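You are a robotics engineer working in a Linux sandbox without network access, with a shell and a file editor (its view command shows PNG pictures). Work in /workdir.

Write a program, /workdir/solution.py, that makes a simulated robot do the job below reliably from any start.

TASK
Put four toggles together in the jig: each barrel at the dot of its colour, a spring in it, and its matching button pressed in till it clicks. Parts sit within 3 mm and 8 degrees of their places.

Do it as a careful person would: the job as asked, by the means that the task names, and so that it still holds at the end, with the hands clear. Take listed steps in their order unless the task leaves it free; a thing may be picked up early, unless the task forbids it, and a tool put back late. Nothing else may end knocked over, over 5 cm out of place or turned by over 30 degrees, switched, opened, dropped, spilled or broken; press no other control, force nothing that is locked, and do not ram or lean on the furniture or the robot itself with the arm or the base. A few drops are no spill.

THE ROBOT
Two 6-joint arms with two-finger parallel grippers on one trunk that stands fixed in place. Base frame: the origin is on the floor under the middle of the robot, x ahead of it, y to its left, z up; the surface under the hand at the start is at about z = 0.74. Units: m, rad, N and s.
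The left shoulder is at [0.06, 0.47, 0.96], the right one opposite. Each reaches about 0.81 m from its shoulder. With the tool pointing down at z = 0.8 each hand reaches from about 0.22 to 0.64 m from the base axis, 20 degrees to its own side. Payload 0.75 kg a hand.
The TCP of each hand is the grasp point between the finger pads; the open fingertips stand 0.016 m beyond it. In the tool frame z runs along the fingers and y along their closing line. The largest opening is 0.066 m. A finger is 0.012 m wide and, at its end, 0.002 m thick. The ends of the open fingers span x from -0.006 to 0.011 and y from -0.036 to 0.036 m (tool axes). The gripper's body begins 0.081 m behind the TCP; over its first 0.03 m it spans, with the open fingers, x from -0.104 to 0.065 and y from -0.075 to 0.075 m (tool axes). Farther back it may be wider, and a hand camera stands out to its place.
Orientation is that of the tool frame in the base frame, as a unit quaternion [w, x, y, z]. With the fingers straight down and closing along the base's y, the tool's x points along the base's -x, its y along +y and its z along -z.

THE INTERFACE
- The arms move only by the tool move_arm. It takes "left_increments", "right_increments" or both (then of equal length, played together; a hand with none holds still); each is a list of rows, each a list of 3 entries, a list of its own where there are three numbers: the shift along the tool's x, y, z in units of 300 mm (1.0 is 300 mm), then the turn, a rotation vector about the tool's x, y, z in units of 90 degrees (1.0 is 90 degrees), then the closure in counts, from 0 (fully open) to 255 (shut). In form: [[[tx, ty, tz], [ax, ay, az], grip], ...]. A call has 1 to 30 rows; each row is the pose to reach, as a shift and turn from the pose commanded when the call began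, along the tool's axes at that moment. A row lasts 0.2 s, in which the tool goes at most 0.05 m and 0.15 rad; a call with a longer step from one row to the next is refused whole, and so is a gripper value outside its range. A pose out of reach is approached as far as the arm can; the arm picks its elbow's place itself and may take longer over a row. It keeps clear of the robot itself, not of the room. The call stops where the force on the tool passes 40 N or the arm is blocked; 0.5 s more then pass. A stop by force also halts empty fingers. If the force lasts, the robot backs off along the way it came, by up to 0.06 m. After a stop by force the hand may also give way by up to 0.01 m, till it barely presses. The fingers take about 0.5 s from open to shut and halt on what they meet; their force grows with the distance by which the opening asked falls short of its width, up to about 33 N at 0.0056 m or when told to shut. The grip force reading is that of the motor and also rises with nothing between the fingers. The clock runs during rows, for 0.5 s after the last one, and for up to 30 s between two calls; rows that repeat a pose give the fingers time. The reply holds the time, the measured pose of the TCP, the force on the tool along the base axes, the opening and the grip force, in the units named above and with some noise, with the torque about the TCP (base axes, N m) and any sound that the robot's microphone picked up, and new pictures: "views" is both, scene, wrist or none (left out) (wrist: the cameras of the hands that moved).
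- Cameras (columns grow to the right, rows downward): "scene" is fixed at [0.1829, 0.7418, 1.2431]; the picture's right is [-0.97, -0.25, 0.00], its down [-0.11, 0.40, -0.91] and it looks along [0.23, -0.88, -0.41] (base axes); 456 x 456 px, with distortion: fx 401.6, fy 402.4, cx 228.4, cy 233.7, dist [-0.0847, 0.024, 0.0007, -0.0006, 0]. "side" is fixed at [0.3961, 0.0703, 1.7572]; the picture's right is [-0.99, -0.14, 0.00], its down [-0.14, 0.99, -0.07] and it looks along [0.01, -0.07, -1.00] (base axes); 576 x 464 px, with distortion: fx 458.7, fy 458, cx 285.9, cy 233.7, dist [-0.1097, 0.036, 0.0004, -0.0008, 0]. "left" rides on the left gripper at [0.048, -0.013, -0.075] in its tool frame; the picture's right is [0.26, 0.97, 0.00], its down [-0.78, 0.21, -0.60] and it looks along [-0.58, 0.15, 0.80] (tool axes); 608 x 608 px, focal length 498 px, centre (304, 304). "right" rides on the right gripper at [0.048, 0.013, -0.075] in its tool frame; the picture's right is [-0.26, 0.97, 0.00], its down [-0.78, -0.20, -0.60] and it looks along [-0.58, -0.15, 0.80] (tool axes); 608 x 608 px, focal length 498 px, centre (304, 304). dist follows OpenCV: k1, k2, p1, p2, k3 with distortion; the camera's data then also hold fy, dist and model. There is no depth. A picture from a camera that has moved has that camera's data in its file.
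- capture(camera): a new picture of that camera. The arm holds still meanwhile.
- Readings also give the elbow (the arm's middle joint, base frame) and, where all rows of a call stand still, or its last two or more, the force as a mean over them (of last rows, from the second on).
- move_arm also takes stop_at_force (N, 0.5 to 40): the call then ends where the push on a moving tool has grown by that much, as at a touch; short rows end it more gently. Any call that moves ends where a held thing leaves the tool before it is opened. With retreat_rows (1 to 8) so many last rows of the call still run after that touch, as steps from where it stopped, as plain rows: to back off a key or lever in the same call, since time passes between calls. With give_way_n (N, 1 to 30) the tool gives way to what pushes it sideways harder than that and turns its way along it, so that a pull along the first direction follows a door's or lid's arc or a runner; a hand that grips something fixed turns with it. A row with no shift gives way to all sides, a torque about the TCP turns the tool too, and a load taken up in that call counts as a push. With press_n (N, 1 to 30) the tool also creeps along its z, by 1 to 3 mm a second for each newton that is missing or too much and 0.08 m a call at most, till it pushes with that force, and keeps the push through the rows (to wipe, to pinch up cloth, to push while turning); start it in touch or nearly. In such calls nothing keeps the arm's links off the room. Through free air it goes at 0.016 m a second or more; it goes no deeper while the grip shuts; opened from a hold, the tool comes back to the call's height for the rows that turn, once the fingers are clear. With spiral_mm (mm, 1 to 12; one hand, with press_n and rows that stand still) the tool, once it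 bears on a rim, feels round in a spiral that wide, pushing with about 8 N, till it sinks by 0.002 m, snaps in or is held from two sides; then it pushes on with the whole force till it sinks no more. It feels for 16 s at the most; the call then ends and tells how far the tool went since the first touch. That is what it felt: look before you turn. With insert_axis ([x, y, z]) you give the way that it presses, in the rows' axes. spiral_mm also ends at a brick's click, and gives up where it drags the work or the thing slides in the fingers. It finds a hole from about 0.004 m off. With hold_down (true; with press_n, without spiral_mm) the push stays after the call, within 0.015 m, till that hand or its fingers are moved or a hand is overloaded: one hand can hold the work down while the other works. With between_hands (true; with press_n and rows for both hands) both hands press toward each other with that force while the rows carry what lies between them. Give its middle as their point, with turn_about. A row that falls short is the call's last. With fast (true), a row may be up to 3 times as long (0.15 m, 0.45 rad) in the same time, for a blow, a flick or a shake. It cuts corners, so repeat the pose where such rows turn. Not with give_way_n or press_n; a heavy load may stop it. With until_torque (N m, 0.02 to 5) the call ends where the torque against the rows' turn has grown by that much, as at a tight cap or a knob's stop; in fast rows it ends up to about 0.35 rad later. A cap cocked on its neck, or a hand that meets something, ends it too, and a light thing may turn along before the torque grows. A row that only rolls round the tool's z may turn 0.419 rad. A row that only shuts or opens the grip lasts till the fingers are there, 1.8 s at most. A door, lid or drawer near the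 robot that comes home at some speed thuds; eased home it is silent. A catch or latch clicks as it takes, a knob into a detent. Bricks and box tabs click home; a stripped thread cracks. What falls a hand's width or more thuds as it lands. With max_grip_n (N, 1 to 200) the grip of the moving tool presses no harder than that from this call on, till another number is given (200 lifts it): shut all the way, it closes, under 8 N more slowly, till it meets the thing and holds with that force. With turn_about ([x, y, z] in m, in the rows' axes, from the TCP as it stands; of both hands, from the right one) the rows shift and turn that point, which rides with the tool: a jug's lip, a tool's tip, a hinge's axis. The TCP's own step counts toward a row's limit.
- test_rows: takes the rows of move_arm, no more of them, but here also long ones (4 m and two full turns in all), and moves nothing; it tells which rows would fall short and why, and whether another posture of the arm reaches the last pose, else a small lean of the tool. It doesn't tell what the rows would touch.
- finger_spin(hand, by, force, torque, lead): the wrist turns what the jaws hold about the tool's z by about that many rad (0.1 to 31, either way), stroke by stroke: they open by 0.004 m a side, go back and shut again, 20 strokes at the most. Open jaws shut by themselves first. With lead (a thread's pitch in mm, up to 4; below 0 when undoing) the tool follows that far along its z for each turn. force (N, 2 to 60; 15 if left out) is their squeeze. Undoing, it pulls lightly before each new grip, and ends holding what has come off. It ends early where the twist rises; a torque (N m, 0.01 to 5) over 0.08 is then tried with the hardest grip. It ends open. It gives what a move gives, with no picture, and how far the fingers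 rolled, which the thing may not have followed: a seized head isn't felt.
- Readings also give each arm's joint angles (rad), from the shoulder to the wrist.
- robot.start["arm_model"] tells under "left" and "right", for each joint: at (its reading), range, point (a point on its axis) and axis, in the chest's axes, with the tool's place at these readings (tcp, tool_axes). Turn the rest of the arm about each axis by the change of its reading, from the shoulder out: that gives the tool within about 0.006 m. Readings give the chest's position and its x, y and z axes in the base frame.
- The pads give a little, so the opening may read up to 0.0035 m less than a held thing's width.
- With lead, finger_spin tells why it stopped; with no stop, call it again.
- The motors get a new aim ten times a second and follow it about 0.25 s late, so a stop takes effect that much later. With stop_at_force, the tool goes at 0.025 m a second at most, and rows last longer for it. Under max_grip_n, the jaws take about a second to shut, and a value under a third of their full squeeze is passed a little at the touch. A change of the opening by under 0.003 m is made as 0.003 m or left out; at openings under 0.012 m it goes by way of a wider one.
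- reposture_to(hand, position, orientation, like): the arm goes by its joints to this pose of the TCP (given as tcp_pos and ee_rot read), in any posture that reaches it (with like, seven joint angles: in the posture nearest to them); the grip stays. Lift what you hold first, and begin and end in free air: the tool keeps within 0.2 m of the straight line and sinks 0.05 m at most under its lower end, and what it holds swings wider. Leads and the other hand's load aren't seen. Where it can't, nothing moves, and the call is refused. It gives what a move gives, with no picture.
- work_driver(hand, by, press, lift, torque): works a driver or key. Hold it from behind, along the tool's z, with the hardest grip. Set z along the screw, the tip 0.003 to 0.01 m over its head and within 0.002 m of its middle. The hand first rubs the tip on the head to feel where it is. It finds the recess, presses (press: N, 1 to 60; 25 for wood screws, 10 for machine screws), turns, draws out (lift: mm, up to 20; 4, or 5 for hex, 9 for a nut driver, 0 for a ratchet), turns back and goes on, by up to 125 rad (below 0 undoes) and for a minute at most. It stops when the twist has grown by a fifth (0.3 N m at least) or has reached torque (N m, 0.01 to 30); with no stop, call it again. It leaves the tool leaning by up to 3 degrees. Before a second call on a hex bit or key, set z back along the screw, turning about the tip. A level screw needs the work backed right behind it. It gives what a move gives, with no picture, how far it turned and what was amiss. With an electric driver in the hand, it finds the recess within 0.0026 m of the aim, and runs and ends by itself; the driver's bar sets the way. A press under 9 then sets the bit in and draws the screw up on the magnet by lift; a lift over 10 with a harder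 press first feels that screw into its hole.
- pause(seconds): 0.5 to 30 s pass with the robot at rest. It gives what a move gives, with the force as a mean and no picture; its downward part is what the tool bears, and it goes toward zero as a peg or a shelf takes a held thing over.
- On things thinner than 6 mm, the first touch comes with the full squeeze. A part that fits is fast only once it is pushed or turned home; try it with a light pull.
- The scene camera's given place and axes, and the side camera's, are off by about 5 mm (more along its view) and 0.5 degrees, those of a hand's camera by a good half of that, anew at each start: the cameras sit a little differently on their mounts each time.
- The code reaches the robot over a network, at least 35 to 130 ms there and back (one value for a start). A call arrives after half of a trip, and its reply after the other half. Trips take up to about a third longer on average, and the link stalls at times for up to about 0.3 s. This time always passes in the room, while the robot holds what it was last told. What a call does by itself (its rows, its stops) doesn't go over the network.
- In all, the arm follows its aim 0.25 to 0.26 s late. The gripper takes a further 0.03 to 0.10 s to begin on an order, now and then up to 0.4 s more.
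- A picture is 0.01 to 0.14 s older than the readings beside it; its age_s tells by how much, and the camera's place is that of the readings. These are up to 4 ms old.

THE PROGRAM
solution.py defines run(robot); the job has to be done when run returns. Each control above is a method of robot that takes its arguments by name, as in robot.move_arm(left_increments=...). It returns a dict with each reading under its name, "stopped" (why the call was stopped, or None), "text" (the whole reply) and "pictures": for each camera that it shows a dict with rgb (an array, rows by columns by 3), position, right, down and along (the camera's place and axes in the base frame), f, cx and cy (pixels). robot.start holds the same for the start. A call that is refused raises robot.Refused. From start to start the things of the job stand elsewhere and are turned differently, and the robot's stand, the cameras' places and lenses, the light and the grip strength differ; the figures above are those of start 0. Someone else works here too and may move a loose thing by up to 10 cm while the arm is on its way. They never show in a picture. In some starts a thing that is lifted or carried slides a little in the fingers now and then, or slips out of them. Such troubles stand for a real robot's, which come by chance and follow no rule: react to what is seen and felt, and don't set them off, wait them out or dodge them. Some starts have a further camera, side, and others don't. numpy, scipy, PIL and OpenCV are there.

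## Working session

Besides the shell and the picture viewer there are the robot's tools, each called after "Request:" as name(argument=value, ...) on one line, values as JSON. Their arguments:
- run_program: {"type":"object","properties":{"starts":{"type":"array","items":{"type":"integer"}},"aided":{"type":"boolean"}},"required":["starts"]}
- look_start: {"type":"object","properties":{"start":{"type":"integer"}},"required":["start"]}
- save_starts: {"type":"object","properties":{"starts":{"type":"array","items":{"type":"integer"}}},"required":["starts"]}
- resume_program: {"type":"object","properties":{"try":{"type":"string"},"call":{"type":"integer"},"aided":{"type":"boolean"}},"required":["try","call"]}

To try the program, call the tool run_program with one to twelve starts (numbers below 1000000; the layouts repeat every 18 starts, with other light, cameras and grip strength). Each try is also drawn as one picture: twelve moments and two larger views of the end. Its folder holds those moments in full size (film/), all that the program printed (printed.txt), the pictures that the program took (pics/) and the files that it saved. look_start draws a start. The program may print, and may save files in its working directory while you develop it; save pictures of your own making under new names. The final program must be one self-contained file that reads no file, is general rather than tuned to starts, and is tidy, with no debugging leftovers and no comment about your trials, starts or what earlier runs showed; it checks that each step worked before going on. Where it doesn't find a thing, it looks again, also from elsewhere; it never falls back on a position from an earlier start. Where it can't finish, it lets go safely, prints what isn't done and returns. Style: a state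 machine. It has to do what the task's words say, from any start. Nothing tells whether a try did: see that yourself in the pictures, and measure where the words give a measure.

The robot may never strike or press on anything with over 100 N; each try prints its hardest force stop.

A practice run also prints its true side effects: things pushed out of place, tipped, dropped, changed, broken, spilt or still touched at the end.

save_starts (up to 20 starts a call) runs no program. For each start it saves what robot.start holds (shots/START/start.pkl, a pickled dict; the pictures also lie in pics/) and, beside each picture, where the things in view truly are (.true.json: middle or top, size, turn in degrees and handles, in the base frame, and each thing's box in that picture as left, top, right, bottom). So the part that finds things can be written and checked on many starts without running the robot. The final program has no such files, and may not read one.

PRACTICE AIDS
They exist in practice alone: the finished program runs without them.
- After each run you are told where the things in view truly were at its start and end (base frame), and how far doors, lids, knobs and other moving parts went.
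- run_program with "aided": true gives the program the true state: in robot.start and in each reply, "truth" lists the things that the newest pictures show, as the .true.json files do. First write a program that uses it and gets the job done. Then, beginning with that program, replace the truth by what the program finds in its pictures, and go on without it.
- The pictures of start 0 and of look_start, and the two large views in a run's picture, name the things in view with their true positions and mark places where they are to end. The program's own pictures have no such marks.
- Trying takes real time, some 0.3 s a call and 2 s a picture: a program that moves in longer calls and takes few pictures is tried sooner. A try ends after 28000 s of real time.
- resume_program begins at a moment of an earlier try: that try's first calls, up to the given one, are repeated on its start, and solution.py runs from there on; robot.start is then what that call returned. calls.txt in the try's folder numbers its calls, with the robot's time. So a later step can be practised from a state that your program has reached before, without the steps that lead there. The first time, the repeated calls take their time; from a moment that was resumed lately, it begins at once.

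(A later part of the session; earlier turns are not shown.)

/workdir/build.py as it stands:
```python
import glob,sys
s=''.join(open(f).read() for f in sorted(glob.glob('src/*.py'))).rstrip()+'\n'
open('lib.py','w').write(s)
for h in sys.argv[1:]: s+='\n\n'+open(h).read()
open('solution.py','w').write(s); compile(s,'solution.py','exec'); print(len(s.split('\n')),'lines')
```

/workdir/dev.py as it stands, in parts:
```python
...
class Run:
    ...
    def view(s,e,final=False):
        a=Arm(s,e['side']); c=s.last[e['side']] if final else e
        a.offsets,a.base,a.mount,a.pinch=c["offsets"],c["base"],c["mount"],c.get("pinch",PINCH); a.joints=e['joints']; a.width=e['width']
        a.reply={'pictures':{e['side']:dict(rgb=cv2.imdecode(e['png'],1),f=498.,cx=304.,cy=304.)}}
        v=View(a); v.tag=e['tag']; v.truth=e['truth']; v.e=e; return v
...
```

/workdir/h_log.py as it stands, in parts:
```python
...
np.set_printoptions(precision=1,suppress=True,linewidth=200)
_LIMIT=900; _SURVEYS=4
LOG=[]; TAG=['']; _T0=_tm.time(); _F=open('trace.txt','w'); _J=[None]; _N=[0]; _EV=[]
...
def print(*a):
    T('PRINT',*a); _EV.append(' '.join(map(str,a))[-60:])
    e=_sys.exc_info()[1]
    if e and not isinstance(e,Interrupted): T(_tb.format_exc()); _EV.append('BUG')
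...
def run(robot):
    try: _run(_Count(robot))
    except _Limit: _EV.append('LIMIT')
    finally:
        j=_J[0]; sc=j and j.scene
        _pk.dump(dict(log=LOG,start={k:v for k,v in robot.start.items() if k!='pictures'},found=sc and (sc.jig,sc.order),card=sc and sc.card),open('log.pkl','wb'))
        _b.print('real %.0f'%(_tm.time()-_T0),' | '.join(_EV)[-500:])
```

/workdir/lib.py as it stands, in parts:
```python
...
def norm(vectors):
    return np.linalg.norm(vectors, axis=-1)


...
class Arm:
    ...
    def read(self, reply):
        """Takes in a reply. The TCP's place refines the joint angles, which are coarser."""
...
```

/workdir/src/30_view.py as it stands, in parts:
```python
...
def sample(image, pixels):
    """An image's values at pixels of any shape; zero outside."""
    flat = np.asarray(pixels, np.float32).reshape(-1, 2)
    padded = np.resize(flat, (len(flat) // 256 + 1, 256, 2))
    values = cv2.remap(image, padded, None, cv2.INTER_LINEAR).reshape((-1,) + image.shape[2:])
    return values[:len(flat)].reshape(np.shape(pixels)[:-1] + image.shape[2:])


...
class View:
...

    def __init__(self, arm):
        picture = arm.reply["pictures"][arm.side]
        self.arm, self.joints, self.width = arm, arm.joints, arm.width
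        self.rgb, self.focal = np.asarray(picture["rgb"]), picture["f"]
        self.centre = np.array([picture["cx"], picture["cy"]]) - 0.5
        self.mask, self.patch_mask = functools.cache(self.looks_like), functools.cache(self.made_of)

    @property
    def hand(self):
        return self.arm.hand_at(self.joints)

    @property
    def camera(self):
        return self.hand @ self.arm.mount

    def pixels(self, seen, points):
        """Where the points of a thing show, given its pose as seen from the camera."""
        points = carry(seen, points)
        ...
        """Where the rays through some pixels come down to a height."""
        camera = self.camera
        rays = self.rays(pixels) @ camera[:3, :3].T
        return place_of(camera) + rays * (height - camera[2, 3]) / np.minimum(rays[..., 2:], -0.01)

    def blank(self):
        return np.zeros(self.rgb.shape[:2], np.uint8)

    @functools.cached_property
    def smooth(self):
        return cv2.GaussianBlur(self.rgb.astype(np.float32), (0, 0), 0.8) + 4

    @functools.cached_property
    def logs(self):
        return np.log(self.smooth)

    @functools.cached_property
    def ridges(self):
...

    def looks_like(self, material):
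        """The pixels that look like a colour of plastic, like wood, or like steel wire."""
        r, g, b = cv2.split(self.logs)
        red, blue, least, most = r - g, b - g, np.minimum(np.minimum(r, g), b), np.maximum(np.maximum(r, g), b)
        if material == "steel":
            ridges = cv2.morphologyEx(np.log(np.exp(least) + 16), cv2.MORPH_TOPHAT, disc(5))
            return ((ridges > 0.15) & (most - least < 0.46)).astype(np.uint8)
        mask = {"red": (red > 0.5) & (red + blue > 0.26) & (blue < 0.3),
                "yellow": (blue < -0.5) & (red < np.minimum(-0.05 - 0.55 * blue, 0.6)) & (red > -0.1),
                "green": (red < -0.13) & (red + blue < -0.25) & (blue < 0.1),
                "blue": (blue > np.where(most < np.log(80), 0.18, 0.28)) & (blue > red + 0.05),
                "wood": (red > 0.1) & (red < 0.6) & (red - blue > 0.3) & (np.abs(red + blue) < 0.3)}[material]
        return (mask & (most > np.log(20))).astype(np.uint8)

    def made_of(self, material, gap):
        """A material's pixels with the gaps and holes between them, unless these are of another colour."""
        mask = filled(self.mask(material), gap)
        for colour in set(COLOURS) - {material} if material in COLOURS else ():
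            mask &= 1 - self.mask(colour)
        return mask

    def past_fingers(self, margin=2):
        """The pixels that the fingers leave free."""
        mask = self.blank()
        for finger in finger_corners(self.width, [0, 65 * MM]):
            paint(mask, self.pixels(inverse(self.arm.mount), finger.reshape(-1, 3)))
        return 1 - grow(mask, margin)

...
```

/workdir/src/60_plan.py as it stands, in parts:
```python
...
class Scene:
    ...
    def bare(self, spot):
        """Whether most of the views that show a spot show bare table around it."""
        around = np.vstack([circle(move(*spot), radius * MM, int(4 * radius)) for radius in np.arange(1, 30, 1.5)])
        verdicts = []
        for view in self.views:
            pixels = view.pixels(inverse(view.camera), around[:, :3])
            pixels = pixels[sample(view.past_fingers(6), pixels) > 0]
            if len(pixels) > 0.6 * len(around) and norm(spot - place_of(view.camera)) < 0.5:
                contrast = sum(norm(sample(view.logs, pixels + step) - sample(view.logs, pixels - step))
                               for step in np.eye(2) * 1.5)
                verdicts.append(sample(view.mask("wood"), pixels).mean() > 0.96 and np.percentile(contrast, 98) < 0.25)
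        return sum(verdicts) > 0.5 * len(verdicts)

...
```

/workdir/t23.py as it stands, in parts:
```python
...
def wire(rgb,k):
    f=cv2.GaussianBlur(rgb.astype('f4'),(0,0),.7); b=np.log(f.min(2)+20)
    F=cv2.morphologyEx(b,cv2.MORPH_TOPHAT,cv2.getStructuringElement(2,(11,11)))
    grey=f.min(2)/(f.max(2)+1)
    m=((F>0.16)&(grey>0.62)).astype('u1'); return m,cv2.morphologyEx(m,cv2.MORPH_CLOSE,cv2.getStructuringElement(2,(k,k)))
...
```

Request:
run_program(starts=[1,3,6,7,9,10,11,12,13,14,15,16], aided=true)

```text
start 1: the program did not end by itself; ended at 152 s after 72 calls; force stops 0; side effects: barrel red is still touched; barrel red does not stay where it was left; picture: runs/014_start1/film.png
truly, at the start (base frame, m): red toggle barrel middle [0.594, 0.228, 0.757], turned 60.0 degrees; toggle spring middle [0.405, 0.106, 0.753], turned -89.0 degrees; yellow toggle barrel middle [0.413, 0.233, 0.757], turned 178.0 degrees; toggle spring middle [0.406, 0.07, 0.753], turned -89.0 degrees; green toggle barrel middle [0.315, 0.09, 0.757], turned -86.0 degrees; toggle spring middle [0.407, 0.034, 0.753], turned -89.0 degrees; blue toggle barrel middle [0.333, 0.034, 0.757], turned 96.0 degrees; toggle spring middle [0.408, -0.002, 0.753], turned -89.0 degrees; red toggle button middle [0.337, -0.129, 0.759], turned -122.0 degrees; yellow toggle button middle [0.403, -0.114, 0.759], turned -122.0 degrees; green toggle button middle [0.362, -0.088, 0.759], turned -122.0 degrees; blue toggle button middle [0.377, -0.154, 0.759], turned -122.0 degrees; button holder middle [0.37, -0.121, 0.745], turned -122.0 degrees; spring holder middle [0.406, 0.052, 0.744], turned -89.0 degrees; strap buckle middle [0.36, -0.232, 0.746], turned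 -82.0 degrees; oval cord lock middle [0.5, -0.232, 0.746], turned -160.0 degrees
truly, at the end (base frame, m): red toggle barrel middle [0.539, 0.117, 0.779], turned 90.0 degrees; toggle spring middle [0.405, 0.106, 0.753], turned -89.0 degrees; yellow toggle barrel middle [0.413, 0.233, 0.757], turned 178.0 degrees; toggle spring middle [0.406, 0.07, 0.753], turned -89.0 degrees; green toggle barrel middle [0.315, 0.09, 0.757], turned -86.0 degrees; toggle spring middle [0.407, 0.034, 0.753], turned -89.0 degrees; blue toggle barrel middle [0.333, 0.034, 0.757], turned 96.0 degrees; toggle spring middle [0.408, -0.002, 0.753], turned -89.0 degrees; red toggle button middle [0.337, -0.129, 0.759], turned -122.0 degrees; yellow toggle button middle [0.403, -0.114, 0.759], turned -122.0 degrees; green toggle button middle [0.362, -0.088, 0.759], turned -122.0 degrees; blue toggle button middle [0.377, -0.154, 0.759], turned -122.0 degrees; spring holder middle [0.406, 0.052, 0.744], turned -89.0 degrees; button holder middle [0.37, -0.121, 0.745], turned -122.0 degrees; sample case middle [0.43, -0.46, 0.75], turned -90.0 degrees; toggle leaflet middle [0.806, -0.032, 0.873], turned -100.0 degrees

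start 3: the program did not end by itself; ended at 118 s after 59 calls; force stops 0; side effects: none; picture: runs/014_start3/film.png
truly, at the start (base frame, m): red toggle barrel middle [0.515, 0.113, 0.757], turned 89.0 degrees; toggle spring middle [0.244, 0.091, 0.753], turned -87.0 degrees; yellow toggle barrel middle [0.319, 0.242, 0.757], turned 79.0 degrees; toggle spring middle [0.246, 0.055, 0.753], turned -87.0 degrees; green toggle barrel middle [0.376, 0.217, 0.757], turned -100.0 degrees; toggle spring middle [0.247, 0.019, 0.753], turned -87.0 degrees; blue toggle barrel middle [0.254, 0.183, 0.757], turned -179.0 degrees; toggle spring middle [0.249, -0.017, 0.753], turned -87.0 degrees; red toggle button middle [0.302, -0.141, 0.759], turned -82.0 degrees; yellow toggle button middle [0.343, -0.087, 0.759], turned -82.0 degrees; green toggle button middle [0.295, -0.093, 0.759], turned -82.0 degrees; blue toggle button middle [0.349, -0.134, 0.759], turned -82.0 degrees; button holder middle [0.322, -0.114, 0.745], turned -82.0 degrees; oval cord lock middle [0.4, -0.232, 0.746], turned -160.0 degrees; orange cord reel middle [0.429, 0.42, 0.761], turned -90.0 degrees; half-round ring middle [0.33, -0.288, 0.745], turned -105.0 degrees
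truly, at the end (base frame, m): red toggle barrel middle [0.515, 0.113, 0.757], turned 89.0 degrees; toggle spring middle [0.244, 0.091, 0.753], turned -87.0 degrees; yellow toggle barrel middle [0.319, 0.242, 0.757], turned 79.0 degrees; toggle spring middle [0.246, 0.055, 0.753], turned -87.0 degrees; green toggle barrel middle [0.376, 0.217, 0.757], turned -100.0 degrees; toggle spring middle [0.247, 0.019, 0.753], turned -87.0 degrees; blue toggle barrel middle [0.254, 0.183, 0.757], turned -179.0 degrees; toggle spring middle [0.249, -0.017, 0.753], turned -87.0 degrees; red toggle button middle [0.302, -0.141, 0.759], turned -82.0 degrees; yellow toggle button middle [0.343, -0.087, 0.759], turned -82.0 degrees; green toggle button middle [0.295, -0.093, 0.759], turned -82.0 degrees; blue toggle button middle [0.349, -0.134, 0.759], turned -82.0 degrees; strap buckle middle [0.26, -0.232, 0.746], turned -82.0 degrees; button holder middle [0.322, -0.114, 0.745], turned -82.0 degrees; half-round ring middle [0.33, -0.288, 0.745], turned -105.0 degrees; oval cord lock middle [0.4, -0.232, 0.746], turned -160.0 degrees

start 6: the program ran to its end; ended at 156 s after 58 calls; force stops 0; side effects: barrel red is still touched; picture: runs/014_start6/film.png
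truly, at the start (base frame, m): red toggle barrel middle [0.452, 0.139, 0.757], turned 115.0 degrees; toggle spring middle [0.325, -0.007, 0.753], turned -91.0 degrees; yellow toggle barrel middle [0.288, 0.114, 0.757], turned 8.0 degrees; toggle spring middle [0.324, -0.043, 0.753], turned -91.0 degrees; green toggle barrel middle [0.451, 0.082, 0.757], turned -89.0 degrees; toggle spring middle [0.323, -0.079, 0.753], turned -91.0 degrees; blue toggle barrel middle [0.381, 0.048, 0.757], turned -44.0 degrees; toggle spring middle [0.323, -0.115, 0.753], turned -91.0 degrees; red toggle button middle [0.392, -0.241, 0.759], turned -114.0 degrees; yellow toggle button middle [0.456, -0.218, 0.759], turned -114.0 degrees; green toggle button middle [0.412, -0.198, 0.759], turned -114.0 degrees; blue toggle button middle [0.436, -0.261, 0.759], turned -114.0 degrees; spring holder middle [0.324, -0.061, 0.744], turned -91.0 degrees; button holder middle [0.424, -0.23, 0.745], turned -114.0 degrees; strap buckle middle [0.31, -0.332, 0.746], turned -82.0 degrees; oval cord lock middle [0.45, -0.332, 0.746], turned -160.0 degrees
truly, at the end (base frame, m): red toggle barrel middle [0.451, 0.139, 0.777], turned 115.0 degrees; toggle spring middle [0.325, -0.007, 0.753], turned -91.0 degrees; yellow toggle barrel middle [0.288, 0.114, 0.757], turned 8.0 degrees; toggle spring middle [0.324, -0.043, 0.753], turned -91.0 degrees; green toggle barrel middle [0.451, 0.082, 0.757], turned -89.0 degrees; toggle spring middle [0.323, -0.079, 0.753], turned -91.0 degrees; blue toggle barrel middle [0.381, 0.048, 0.757], turned -44.0 degrees; toggle spring middle [0.323, -0.115, 0.753], turned -91.0 degrees; red toggle button middle [0.392, -0.241, 0.759], turned -114.0 degrees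; yellow toggle button middle [0.456, -0.218, 0.759], turned -114.0 degrees; green toggle button middle [0.412, -0.198, 0.759], turned -114.0 degrees; blue toggle button middle [0.436, -0.261, 0.759], turned -114.0 degrees; white cord reel middle [0.418, 0.32, 0.761], turned -90.0 degrees; orange cord reel middle [0.479, 0.32, 0.761], turned -90.0 degrees; red cord reel middle [0.541, 0.32, 0.761], turned -90.0 degrees; spring holder middle [0.324, -0.061, 0.744], turned -91.0 degrees
real 1068 LIMIT

start 7: the program ran to its end; ended at 243 s after 106 calls; force stops 0; side effects: none; picture: runs/014_start7/film.png
truly, at the start (base frame, m): red toggle barrel middle [0.384, -0.049, 0.757], turned 94.0 degrees; toggle spring middle [0.4, -0.112, 0.753], turned -96.0 degrees; yellow toggle barrel middle [0.416, 0.031, 0.757], turned -56.0 degrees; toggle spring middle [0.397, -0.148, 0.753], turned -96.0 degrees; green toggle barrel middle [0.462, 0.01, 0.757], turned -100.0 degrees; toggle spring middle [0.393, -0.184, 0.753], turned -96.0 degrees; blue toggle barrel middle [0.319, -0.093, 0.757], turned 58.0 degrees; toggle spring middle [0.389, -0.219, 0.753], turned -96.0 degrees; red toggle button middle [0.369, -0.337, 0.759], turned -89.0 degrees; yellow toggle button middle [0.415, -0.288, 0.759], turned -89.0 degrees; green toggle button middle [0.368, -0.289, 0.759], turned -89.0 degrees; blue toggle button middle [0.417, -0.336, 0.759], turned -89.0 degrees; button holder middle [0.392, -0.313, 0.745], turned -89.0 degrees; strap buckle middle [0.36, -0.432, 0.746], turned -82.0 degrees; oval cord lock middle [0.5, -0.432, 0.746], turned -160.0 degrees; half-round ring middle [0.43, -0.488, 0.745], turned -105.0 degrees
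truly, at the end (base frame, m): red toggle barrel middle [0.538, -0.082, 0.765], turned 90.0 degrees; toggle spring middle [0.4, -0.112, 0.753], turned -96.0 degrees; yellow toggle barrel middle [0.537, -0.134, 0.765], turned -90.0 degrees; toggle spring middle [0.397, -0.148, 0.753], turned -96.0 degrees; green toggle barrel middle [0.462, 0.01, 0.757], turned -100.0 degrees; toggle spring middle [0.393, -0.184, 0.753], turned -96.0 degrees; blue toggle barrel middle [0.319, -0.093, 0.757], turned 58.0 degrees; toggle spring middle [0.389, -0.219, 0.753], turned -96.0 degrees; red toggle button middle [0.369, -0.337, 0.759], turned -89.0 degrees; yellow toggle button middle [0.415, -0.288, 0.759], turned -89.0 degrees; green toggle button middle [0.368, -0.289, 0.759], turned -89.0 degrees; blue toggle button middle [0.417, -0.336, 0.759], turned -89.0 degrees; spring holder middle [0.395, -0.166, 0.744], turned -96.0 degrees; button holder middle [0.392, -0.313, 0.745], turned -89.0 degrees; toggle leaflet middle [0.793, -0.231, 0.873], turned -82.0 degrees; oval cord lock middle [0.5, -0.432, 0.746], turned -160.0 degrees
real 1103 LIMIT

start 9: the simulator could not run this start; take another

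start 10: the program ran to its end; ended at 155 s after 56 calls; force stops 0; side effects: barrel red is still touched; picture: runs/014_start10/film.png
truly, at the start (base frame, m): red toggle barrel middle [0.528, 0.116, 0.757], turned -17.0 degrees; toggle spring middle [0.421, 0.014, 0.753], turned -80.0 degrees; yellow toggle barrel middle [0.436, 0.124, 0.757], turned 132.0 degrees; toggle spring middle [0.427, -0.022, 0.753], turned -80.0 degrees; green toggle barrel middle [0.363, 0.046, 0.757], turned -112.0 degrees; toggle spring middle [0.433, -0.057, 0.753], turned -80.0 degrees; blue toggle barrel middle [0.351, 0.113, 0.757], turned -131.0 degrees; toggle spring middle [0.439, -0.093, 0.753], turned -80.0 degrees; red toggle button middle [0.377, -0.244, 0.759], turned -80.0 degrees; yellow toggle button middle [0.416, -0.188, 0.759], turned -80.0 degrees; green toggle button middle [0.369, -0.196, 0.759], turned -80.0 degrees; blue toggle button middle [0.424, -0.236, 0.759], turned -80.0 degrees; button holder middle [0.396, -0.216, 0.745], turned -80.0 degrees; strap buckle middle [0.36, -0.332, 0.746], turned -82.0 degrees; spring holder middle [0.43, -0.039, 0.744], turned -80.0 degrees; oval cord lock middle [0.5, -0.332, 0.746], turned -160.0 degrees
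truly, at the end (base frame, m): red toggle barrel middle [0.512, 0.039, 0.796], turned 90.0 degrees; toggle spring middle [0.421, 0.014, 0.753], turned -80.0 degrees; yellow toggle barrel middle [0.436, 0.124, 0.757], turned 132.0 degrees; toggle spring middle [0.427, -0.022, 0.753], turned -80.0 degrees; green toggle barrel middle [0.363, 0.046, 0.757], turned -112.0 degrees; blue toggle barrel middle [0.351, 0.113, 0.757], turned -131.0 degrees; toggle spring middle [0.439, -0.093, 0.753], turned -80.0 degrees; red toggle button middle [0.377, -0.244, 0.759], turned -80.0 degrees; yellow toggle button middle [0.416, -0.188, 0.759], turned -80.0 degrees; green toggle button middle [0.369, -0.196, 0.759], turned -80.0 degrees; blue toggle button middle [0.424, -0.236, 0.759], turned -80.0 degrees; spring holder middle [0.43, -0.039, 0.744], turned -80.0 degrees; button holder middle [0.396, -0.216, 0.745], turned -80.0 degrees; orange cord reel middle [0.529, 0.32, 0.761], turned -90.0 degrees; white cord reel middle [0.468, 0.32, 0.761], turned -90.0 degrees; red cord reel middle [0.591, 0.32, 0.761], turned -90.0 degrees
real 1063 LIMIT

start 11: the simulator could not run this start; take another

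start 12: the program ran to its end; ended at 144 s after 55 calls; force stops 0; side effects: none; picture: runs/014_start12/film.png
truly, at the start (base frame, m): red toggle barrel middle [0.415, 0.071, 0.757], turned 75.0 degrees; toggle spring middle [0.289, -0.035, 0.753], turned -85.0 degrees; yellow toggle barrel middle [0.314, 0.048, 0.757], turned -84.0 degrees; toggle spring middle [0.293, -0.071, 0.753], turned -85.0 degrees; green toggle barrel middle [0.402, -0.002, 0.757], turned -98.0 degrees; toggle spring middle [0.296, -0.107, 0.753], turned -85.0 degrees; blue toggle barrel middle [0.26, 0.086, 0.757], turned 48.0 degrees; toggle spring middle [0.3, -0.143, 0.753], turned -85.0 degrees; red toggle button middle [0.345, -0.287, 0.759], turned -82.0 degrees; yellow toggle button middle [0.386, -0.233, 0.759], turned -82.0 degrees; green toggle button middle [0.338, -0.239, 0.759], turned -82.0 degrees; blue toggle button middle [0.392, -0.28, 0.759], turned -82.0 degrees; spring holder middle [0.294, -0.089, 0.744], turned -85.0 degrees; button holder middle [0.365, -0.26, 0.745], turned -82.0 degrees; white cord reel middle [0.418, 0.27, 0.761], turned -90.0 degrees; orange cord reel middle [0.479, 0.27, 0.761], turned -90.0 degrees
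truly, at the end (base frame, m): red toggle barrel middle [0.415, 0.071, 0.757], turned 75.0 degrees; toggle spring middle [0.289, -0.035, 0.753], turned -85.0 degrees; yellow toggle barrel middle [0.314, 0.048, 0.757], turned -84.0 degrees; toggle spring middle [0.293, -0.071, 0.753], turned -85.0 degrees; green toggle barrel middle [0.402, -0.002, 0.757], turned -98.0 degrees; toggle spring middle [0.296, -0.107, 0.753], turned -85.0 degrees; blue toggle barrel middle [0.26, 0.086, 0.757], turned 48.0 degrees; toggle spring middle [0.3, -0.143, 0.753], turned -85.0 degrees; red toggle button middle [0.345, -0.287, 0.759], turned -82.0 degrees; yellow toggle button middle [0.386, -0.233, 0.759], turned -82.0 degrees; green toggle button middle [0.338, -0.239, 0.759], turned -82.0 degrees; blue toggle button middle [0.392, -0.28, 0.759], turned -82.0 degrees; spring holder middle [0.294, -0.089, 0.744], turned -85.0 degrees; button holder middle [0.365, -0.26, 0.745], turned -82.0 degrees; toggle leaflet middle [0.639, -0.135, 0.873], turned -92.0 degrees; oval cord lock middle [0.45, -0.382, 0.746], turned -160.0 degrees
real 1037 LIMIT

start 13: the program ran to its end; ended at 232 s after 93 calls; force stops 0; side effects: none; picture: runs/014_start13/film.png
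truly, at the start (base frame, m): red toggle barrel middle [0.481, 0.008, 0.757], turned -113.0 degrees; toggle spring middle [0.404, -0.099, 0.753], turned -93.0 degrees; yellow toggle barrel middle [0.36, -0.022, 0.757], turned 172.0 degrees; toggle spring middle [0.402, -0.135, 0.753], turned -93.0 degrees; green toggle barrel middle [0.543, 0.007, 0.757], turned -71.0 degrees; toggle spring middle [0.4, -0.171, 0.753], turned -93.0 degrees; blue toggle barrel middle [0.318, -0.119, 0.757], turned 140.0 degrees; toggle spring middle [0.398, -0.207, 0.753], turned -93.0 degrees; red toggle button middle [0.35, -0.351, 0.759], turned -77.0 degrees; yellow toggle button middle [0.386, -0.294, 0.759], turned -77.0 degrees; green toggle button middle [0.339, -0.305, 0.759], turned -77.0 degrees; blue toggle button middle [0.397, -0.341, 0.759], turned -77.0 degrees; spring holder middle [0.401, -0.153, 0.744], turned -93.0 degrees; white cord reel middle [0.468, 0.22, 0.761], turned -90.0 degrees; button holder middle [0.368, -0.323, 0.745], turned -77.0 degrees; strap buckle middle [0.36, -0.432, 0.746], turned -82.0 degrees
truly, at the end (base frame, m): red toggle barrel middle [0.538, -0.082, 0.765], turned -90.0 degrees; toggle spring middle [0.404, -0.099, 0.753], turned -93.0 degrees; yellow toggle barrel middle [0.537, -0.133, 0.765], turned 90.0 degrees; toggle spring middle [0.402, -0.135, 0.753], turned -93.0 degrees; green toggle barrel middle [0.543, 0.007, 0.757], turned -71.0 degrees; toggle spring middle [0.4, -0.171, 0.753], turned -93.0 degrees; blue toggle barrel middle [0.318, -0.119, 0.757], turned 140.0 degrees; toggle spring middle [0.398, -0.207, 0.753], turned -93.0 degrees; red toggle button middle [0.35, -0.351, 0.759], turned -77.0 degrees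; yellow toggle button middle [0.386, -0.294, 0.759], turned -77.0 degrees; green toggle button middle [0.339, -0.305, 0.759], turned -77.0 degrees; blue toggle button middle [0.397, -0.341, 0.759], turned -77.0 degrees; spring holder middle [0.401, -0.153, 0.744], turned -93.0 degrees; toggle leaflet middle [0.785, -0.193, 0.873], turned -96.0 degrees; button holder middle [0.368, -0.323, 0.745], turned -77.0 degrees; oval cord lock middle [0.5, -0.432, 0.746], turned -160.0 degrees
real 1094 LIMIT

start 14: the program ran to its end; ended at 154 s after 57 calls; force stops 0; side effects: barrel red is still touched; picture: runs/014_start14/film.png
truly, at the start (base frame, m): red toggle barrel middle [0.477, 0.202, 0.757], turned -103.0 degrees; toggle spring middle [0.279, 0.097, 0.753], turned -102.0 degrees; yellow toggle barrel middle [0.22, 0.209, 0.757], turned 90.0 degrees; toggle spring middle [0.272, 0.062, 0.753], turned -102.0 degrees; green toggle barrel middle [0.316, 0.175, 0.757], turned -82.0 degrees; blue toggle barrel middle [0.275, 0.215, 0.757], turned 8.0 degrees; red toggle button middle [0.289, -0.124, 0.759], turned -113.0 degrees; yellow toggle button middle [0.352, -0.099, 0.759], turned -113.0 degrees; green toggle button middle [0.308, -0.08, 0.759], turned -113.0 degrees; blue toggle button middle [0.334, -0.143, 0.759], turned -113.0 degrees; button holder middle [0.321, -0.111, 0.745], turned -113.0 degrees; oval cord lock middle [0.4, -0.232, 0.746], turned -160.0 degrees; strap buckle middle [0.26, -0.232, 0.746], turned -82.0 degrees; spring holder middle [0.268, 0.044, 0.744], turned -102.0 degrees; half-round ring middle [0.33, -0.288, 0.745], turned -105.0 degrees; orange cord reel middle [0.429, 0.42, 0.761], turned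 -90.0 degrees
truly, at the end (base frame, m): red toggle barrel middle [0.475, 0.203, 0.778], turned -103.0 degrees; toggle spring middle [0.279, 0.097, 0.753], turned -102.0 degrees; yellow toggle barrel middle [0.22, 0.209, 0.757], turned 90.0 degrees; toggle spring middle [0.272, 0.062, 0.753], turned -102.0 degrees; green toggle barrel middle [0.316, 0.175, 0.757], turned -82.0 degrees; blue toggle barrel middle [0.275, 0.215, 0.757], turned 8.0 degrees; red toggle button middle [0.289, -0.124, 0.759], turned -113.0 degrees; yellow toggle button middle [0.352, -0.099, 0.759], turned -113.0 degrees; green toggle button middle [0.308, -0.08, 0.759], turned -113.0 degrees; blue toggle button middle [0.334, -0.143, 0.759], turned -113.0 degrees; red cord reel middle [0.491, 0.42, 0.761], turned -90.0 degrees; orange cord reel middle [0.429, 0.42, 0.761], turned -90.0 degrees; white cord reel middle [0.368, 0.42, 0.761], turned -90.0 degrees; spring holder middle [0.268, 0.044, 0.744], turned -102.0 degrees; sample case middle [0.33, -0.46, 0.75], turned -90.0 degrees; reel holder middle [0.46, 0.5, 0.762], turned 0.0 degrees
real 1059 LIMIT

start 15: the program ran to its end; ended at 158 s after 59 calls; force stops 0; side effects: none; picture: runs/014_start15/film.png
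truly, at the start (base frame, m): red toggle barrel middle [0.496, 0.19, 0.757], turned 166.0 degrees; toggle spring middle [0.33, 0.052, 0.753], turned -95.0 degrees; yellow toggle barrel middle [0.256, 0.161, 0.757], turned -28.0 degrees; toggle spring middle [0.326, 0.016, 0.753], turned -95.0 degrees; green toggle barrel middle [0.263, 0.103, 0.757], turned -70.0 degrees; toggle spring middle [0.323, -0.02, 0.753], turned -95.0 degrees; blue toggle barrel middle [0.343, 0.169, 0.757], turned -152.0 degrees; toggle spring middle [0.32, -0.056, 0.753], turned -95.0 degrees; red toggle button middle [0.368, -0.198, 0.759], turned -101.0 degrees; yellow toggle button middle [0.424, -0.16, 0.759], turned -101.0 degrees; green toggle button middle [0.377, -0.151, 0.759], turned -101.0 degrees; blue toggle button middle [0.415, -0.207, 0.759], turned -101.0 degrees; red cord reel middle [0.491, 0.37, 0.761], turned -90.0 degrees; orange cord reel middle [0.429, 0.37, 0.761], turned -90.0 degrees; black cord reel middle [0.552, 0.37, 0.761], turned -90.0 degrees; reel holder middle [0.46, 0.45, 0.762], turned 0.0 degrees
truly, at the end (base frame, m): red toggle barrel middle [0.496, 0.19, 0.757], turned 166.0 degrees; toggle spring middle [0.33, 0.052, 0.753], turned -95.0 degrees; yellow toggle barrel middle [0.256, 0.161, 0.757], turned -28.0 degrees; toggle spring middle [0.326, 0.016, 0.753], turned -95.0 degrees; green toggle barrel middle [0.263, 0.103, 0.757], turned -70.0 degrees; toggle spring middle [0.323, -0.02, 0.753], turned -95.0 degrees; blue toggle barrel middle [0.343, 0.169, 0.757], turned -152.0 degrees; toggle spring middle [0.32, -0.056, 0.753], turned -95.0 degrees; red toggle button middle [0.368, -0.198, 0.759], turned -101.0 degrees; yellow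 toggle button middle [0.424, -0.16, 0.759], turned -101.0 degrees; green toggle button middle [0.377, -0.151, 0.759], turned -101.0 degrees; blue toggle button middle [0.415, -0.207, 0.759], turned -101.0 degrees; spring holder middle [0.325, -0.002, 0.744], turned -95.0 degrees; button holder middle [0.396, -0.179, 0.745], turned -101.0 degrees; oval cord lock middle [0.4, -0.282, 0.746], turned -160.0 degrees; strap buckle middle [0.26, -0.282, 0.746], turned -82.0 degrees
real 1045 LIMIT

start 16: the program ran to its end; ended at 171 s after 69 calls; force stops 0; side effects: none; picture: runs/014_start16/film.png
truly, at the start (base frame, m): red toggle barrel middle [0.283, 0.127, 0.757], turned 9.0 degrees; toggle spring middle [0.323, 0.066, 0.753], turned -96.0 degrees; yellow toggle barrel middle [0.227, 0.161, 0.757], turned -27.0 degrees; toggle spring middle [0.319, 0.031, 0.753], turned -96.0 degrees; green toggle barrel middle [0.332, 0.171, 0.757], turned -69.0 degrees; toggle spring middle [0.315, -0.005, 0.753], turned -96.0 degrees; blue toggle barrel middle [0.337, 0.124, 0.757], turned -71.0 degrees; toggle spring middle [0.311, -0.041, 0.753], turned -96.0 degrees; red toggle button middle [0.238, -0.2, 0.759], turned -76.0 degrees; yellow toggle button middle [0.273, -0.142, 0.759], turned -76.0 degrees; green toggle button middle [0.226, -0.153, 0.759], turned -76.0 degrees; blue toggle button middle [0.285, -0.188, 0.759], turned -76.0 degrees; spring holder middle [0.317, 0.013, 0.744], turned -96.0 degrees; white cord reel middle [0.368, 0.37, 0.761], turned -90.0 degrees; button holder middle [0.256, -0.171, 0.745], turned -76.0 degrees; orange cord reel middle [0.429, 0.37, 0.761], turned -90.0 degrees
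truly, at the end (base frame, m): red toggle barrel middle [0.438, 0.069, 0.765], turned 90.0 degrees; toggle spring middle [0.323, 0.066, 0.753], turned -96.0 degrees; yellow toggle barrel middle [0.227, 0.161, 0.757], turned -27.0 degrees; toggle spring middle [0.319, 0.031, 0.753], turned -96.0 degrees; green toggle barrel middle [0.332, 0.171, 0.757], turned -69.0 degrees; toggle spring middle [0.315, -0.005, 0.753], turned -96.0 degrees; blue toggle barrel middle [0.337, 0.124, 0.757], turned -71.0 degrees; toggle spring middle [0.311, -0.041, 0.753], turned -96.0 degrees; red toggle button middle [0.238, -0.2, 0.759], turned -76.0 degrees; yellow toggle button middle [0.273, -0.142, 0.759], turned -76.0 degrees; green toggle button middle [0.226, -0.153, 0.759], turned -76.0 degrees; blue toggle button middle [0.285, -0.188, 0.759], turned -76.0 degrees; spring holder middle [0.317, 0.013, 0.744], turned -96.0 degrees; sample case middle [0.33, -0.51, 0.75], turned -90.0 degrees; toggle leaflet middle [0.706, -0.069, 0.873], turned -97.0 degrees; orange cord reel middle [0.429, 0.37, 0.761], turned -90.0 degrees
real 1078 LIMIT
```

```bash
cd /workdir; (dmesg 2>/dev/null | grep -i -E "oom|killed" | tail -3); rm -rf runs/014_start*/pics runs/014_start*/log.pkl; python3 - <<'E'
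s=open('src/30_view.py').read()
s=s.replace('''        self.mask, self.patch_mask = functools.cache(self.looks_like), functools.cache(self.made_of)
''','')
s=s.replace('''    @functools.cached_property
    def smooth''','''    @property
    @functools.lru_cache(6)
    def smooth''')
s=s.replace('''    @functools.cached_property
    def logs''','''    @property
    @functools.lru_cache(1)
    def logs''')
s=s.replace('''    @functools.cached_property
    def ridges''','''    @property
    @functools.lru_cache(6)
    def ridges''')
s=s.replace('''    def looks_like(self, material):
        """The pixels that look like a colour of plastic, like wood, or like steel wire."""
''','''    @functools.lru_cache(32)
    def mask(self, material):
        """The pixels that look like a colour of plastic, like wood, like steel wire, or plain."""
        if material == "plain":
            slopes = (norm(np.roll(self.logs, 1, axis) - np.roll(self.logs, -2, axis)) for axis in (0, 1))
            return (sum(slopes) < 0.25).astype(np.uint8)
''')
s=s.replace('''    def made_of(self, material, gap):''','''    @functools.lru_cache(16)
    def patch_mask(self, material, gap):''')
s=s.replace('''    def past_fingers(self''','''    @functools.lru_cache(16)
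    def past_fingers(self''')
open('src/30_view.py','w').write(s)
s=open('src/60_plan.py').read()
a=s.index('                contrast = sum('); b=s.index('        return sum(verdicts)')
s=s[:a]+'''                wood, plain = (sample(view.mask(material), pixels).mean() for material in ("wood", "plain"))
                verdicts.append(wood > 0.96 and plain > 0.98)
'''+s[b:]
open('src/60_plan.py','w').write(s)
s=open('h_log.py').read()
s=s.replace("_b.print('real %.0f'%(_tm.time()-_T0),","import resource; _b.print('real %.0f cpu %.0f MB %d'%(_tm.time()-_T0,_tm.process_time(),resource.getrusage(0).ru_maxrss/1024),")
s=s.replace("_LIMIT=900","_LIMIT=1500")
open('h_log.py','w').write(s)
E
grep -n "past_fingers(.*) *[&|]=\|free [&|]=" src/*.py; python3 build.py h_log.py; /usr/bin/time -v timeout 550 python3 t42.py 012_start1 2>&1 | grep -E "012|Maximum|User|Elapsed"; df -h . | tail -1; du -sh runs
```

```text
1755 lines
/dev/vda        252G  3.6G   78G   5% /
1.8G	runs
```

```bash
cd /workdir && cat >> t42.py <<'E'
import resource; print(resource.getrusage(0).ru_maxrss/1024, time.process_time())
E
timeout 550 python3 t42.py 012_start1; cat runs/014_start13/trace.txt | cut -c1-220 | head -40
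```

```text
012_start1 rba0.98 ssp1.05 ssp1.04 yba0.97 ssp0.98 ssp1.03 gba0.99 ybu1.04 rbu0.96 bba0.98 gbu0.93 ssp0.75<<half-round ring 86 ['sp0.75']>> bbu0.77 rbu0.72<<oval cord lock 8 ['bu0.70', 'bu0.69']>> gbu0.62<<oval cord lock 121 ['bu0.62']>> ssp0.60<<half-round ring 70 ['sp0.60']>> rbu0.52<<oval cord lock 24 ['bu0.52']>> ssp0.52<<oval cord lock 161 ['sp0.52']>>
236.84765625 5.688700686
calibrate call 0 real 0
    calibrate left n7 0.46 off [ 0.8 -0.1 -0.3  3.4  0.3 -0.3] base [29.7 41.9  0.4]
    calibrate right n6 0.63 off [-0.3 -0.   0.2  3.7  1.2 -2.1] base [ 14.3 -52.6   2.3]
    calibrate left n7 0.47 off [-0.6 -0.1 -0.3  3.4  0.3 -0.2] base [0.2 3.9 0.4]
    calibrate right n6 0.63 off [-1.3 -0.   0.2  3.7  1.2 -2.1] base [ 0.1 -3.9  2.3]
    take_stock rba [476   6] 1.08; yba [355 -22] 1.05; bba [ 312 -119] 1.02; gba [539   4] 0.95; ssp [ 392 -207] 0.94; gbu [ 333 -305] 0.93; rbu [ 345 -352] 0.92; ybu [ 380 -295] 0.92; ssp [ 395 -172] 0.89; ssp [399 -99]
    find_card 0.155 jig [ 533.5 -162.8  758. ] y-0 t0
== red barrel slot 0 right cost 1.1 yaw 67>90 tilt 20>20 w19 
ba0:reach call 48 real 75
    locate red barrel [476.9   5.9 756.8] y67 t0 k0 s0.96 | err[-4.1 -2.1 -0.2] dy0 tt0
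ba0:grasp call 49 real 78
    settle [-0.5  0.3 -0.9]
    locate red barrel [477.    5.9 756.6] y67 t0 k0 s0.88 | err[-4.  -2.1 -0.4] dy0 tt0
ba0:carry call 54 real 83
    in_fingers d [-0.1 -0.1 -0.4  0.1  0.  -0. ] s0.77 w17.8 | err[-4.4 -1.9 -0.3] dy1 tt0
ba0:insert call 55 real 87
    settle [ 0.1 -0.5 -0.7]
    in_fingers d [ 0.2  0.  -0.2 -0.   0.2  0.1] s0.75 w17.8 | err[-4.3 -3.   0.2] dy-0 tt0
    lower F0 miss [-0.1  0.1  1.2] force [ 1.2 -1.2  2.6]
    lower F0 miss [ 0.2 -0.2  0.8] force [2.1 1.8 1.4]
    lower F0 miss [ 0.4 -0.1  1.1] force [1.7 0.1 1.7]
    lower F2 miss [-0.6 -0.7  0.2] force [-2.  -1.7  4.4]
ba0:verify call 70 real 649
    locate red barrel [533.  -84.2 764.9] y89 t0 k10 s0.92 | err[-5.  -2.2 -0.1] dy-1 tt0
== yellow barrel slot 1 right cost 0.1 yaw 83>-0 tilt 15>15 w26 
ba1:reach call 74 real 656
    locate yellow barrel [355.7 -23.6 756.8] y-9 t0 k0 s0.94 | err[-4.3 -1.6 -0.2] dy-1 tt0
ba1:grasp call 75 real 660
    settle [0.6 1.2 0.5]
    locate yellow barrel [355.8 -23.7 756.9] y-8 t0 k0 s0.91 | err[-4.2 -1.7 -0.1] dy-0 tt0
ba1:carry call 82 real 668
    in_fingers d [-0.  -0.  -0.7 -0.7 -0.3 -0.3] s0.83 w24.8 | err[-4.1 -2.6 -0.4] dy-0 tt0
ba1:insert call 83 real 673
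    settle [-0.3  0.2 -1.2]
    in_fingers d [ 0.   0.  -0.  -0.2  0.1  0. ] s0.85 w24.8 | err[-5.  -2.1  0.1] dy-0 tt1
    lower F0 miss [-0.   0.4  0.1] force [0.1 0.  2.1]
    lower F0 miss [-0.5 -0.3 -1. ] force [ 0.3 -0.3  0.9]
    lower F0 miss [0.  0.5 0.4] force [0.8 0.8 1.7]
    lower F2 miss [ 0.2  0.4 -0.9] force [0.7 2.1 5.7]
ba1:verify call 93 real 1094
```

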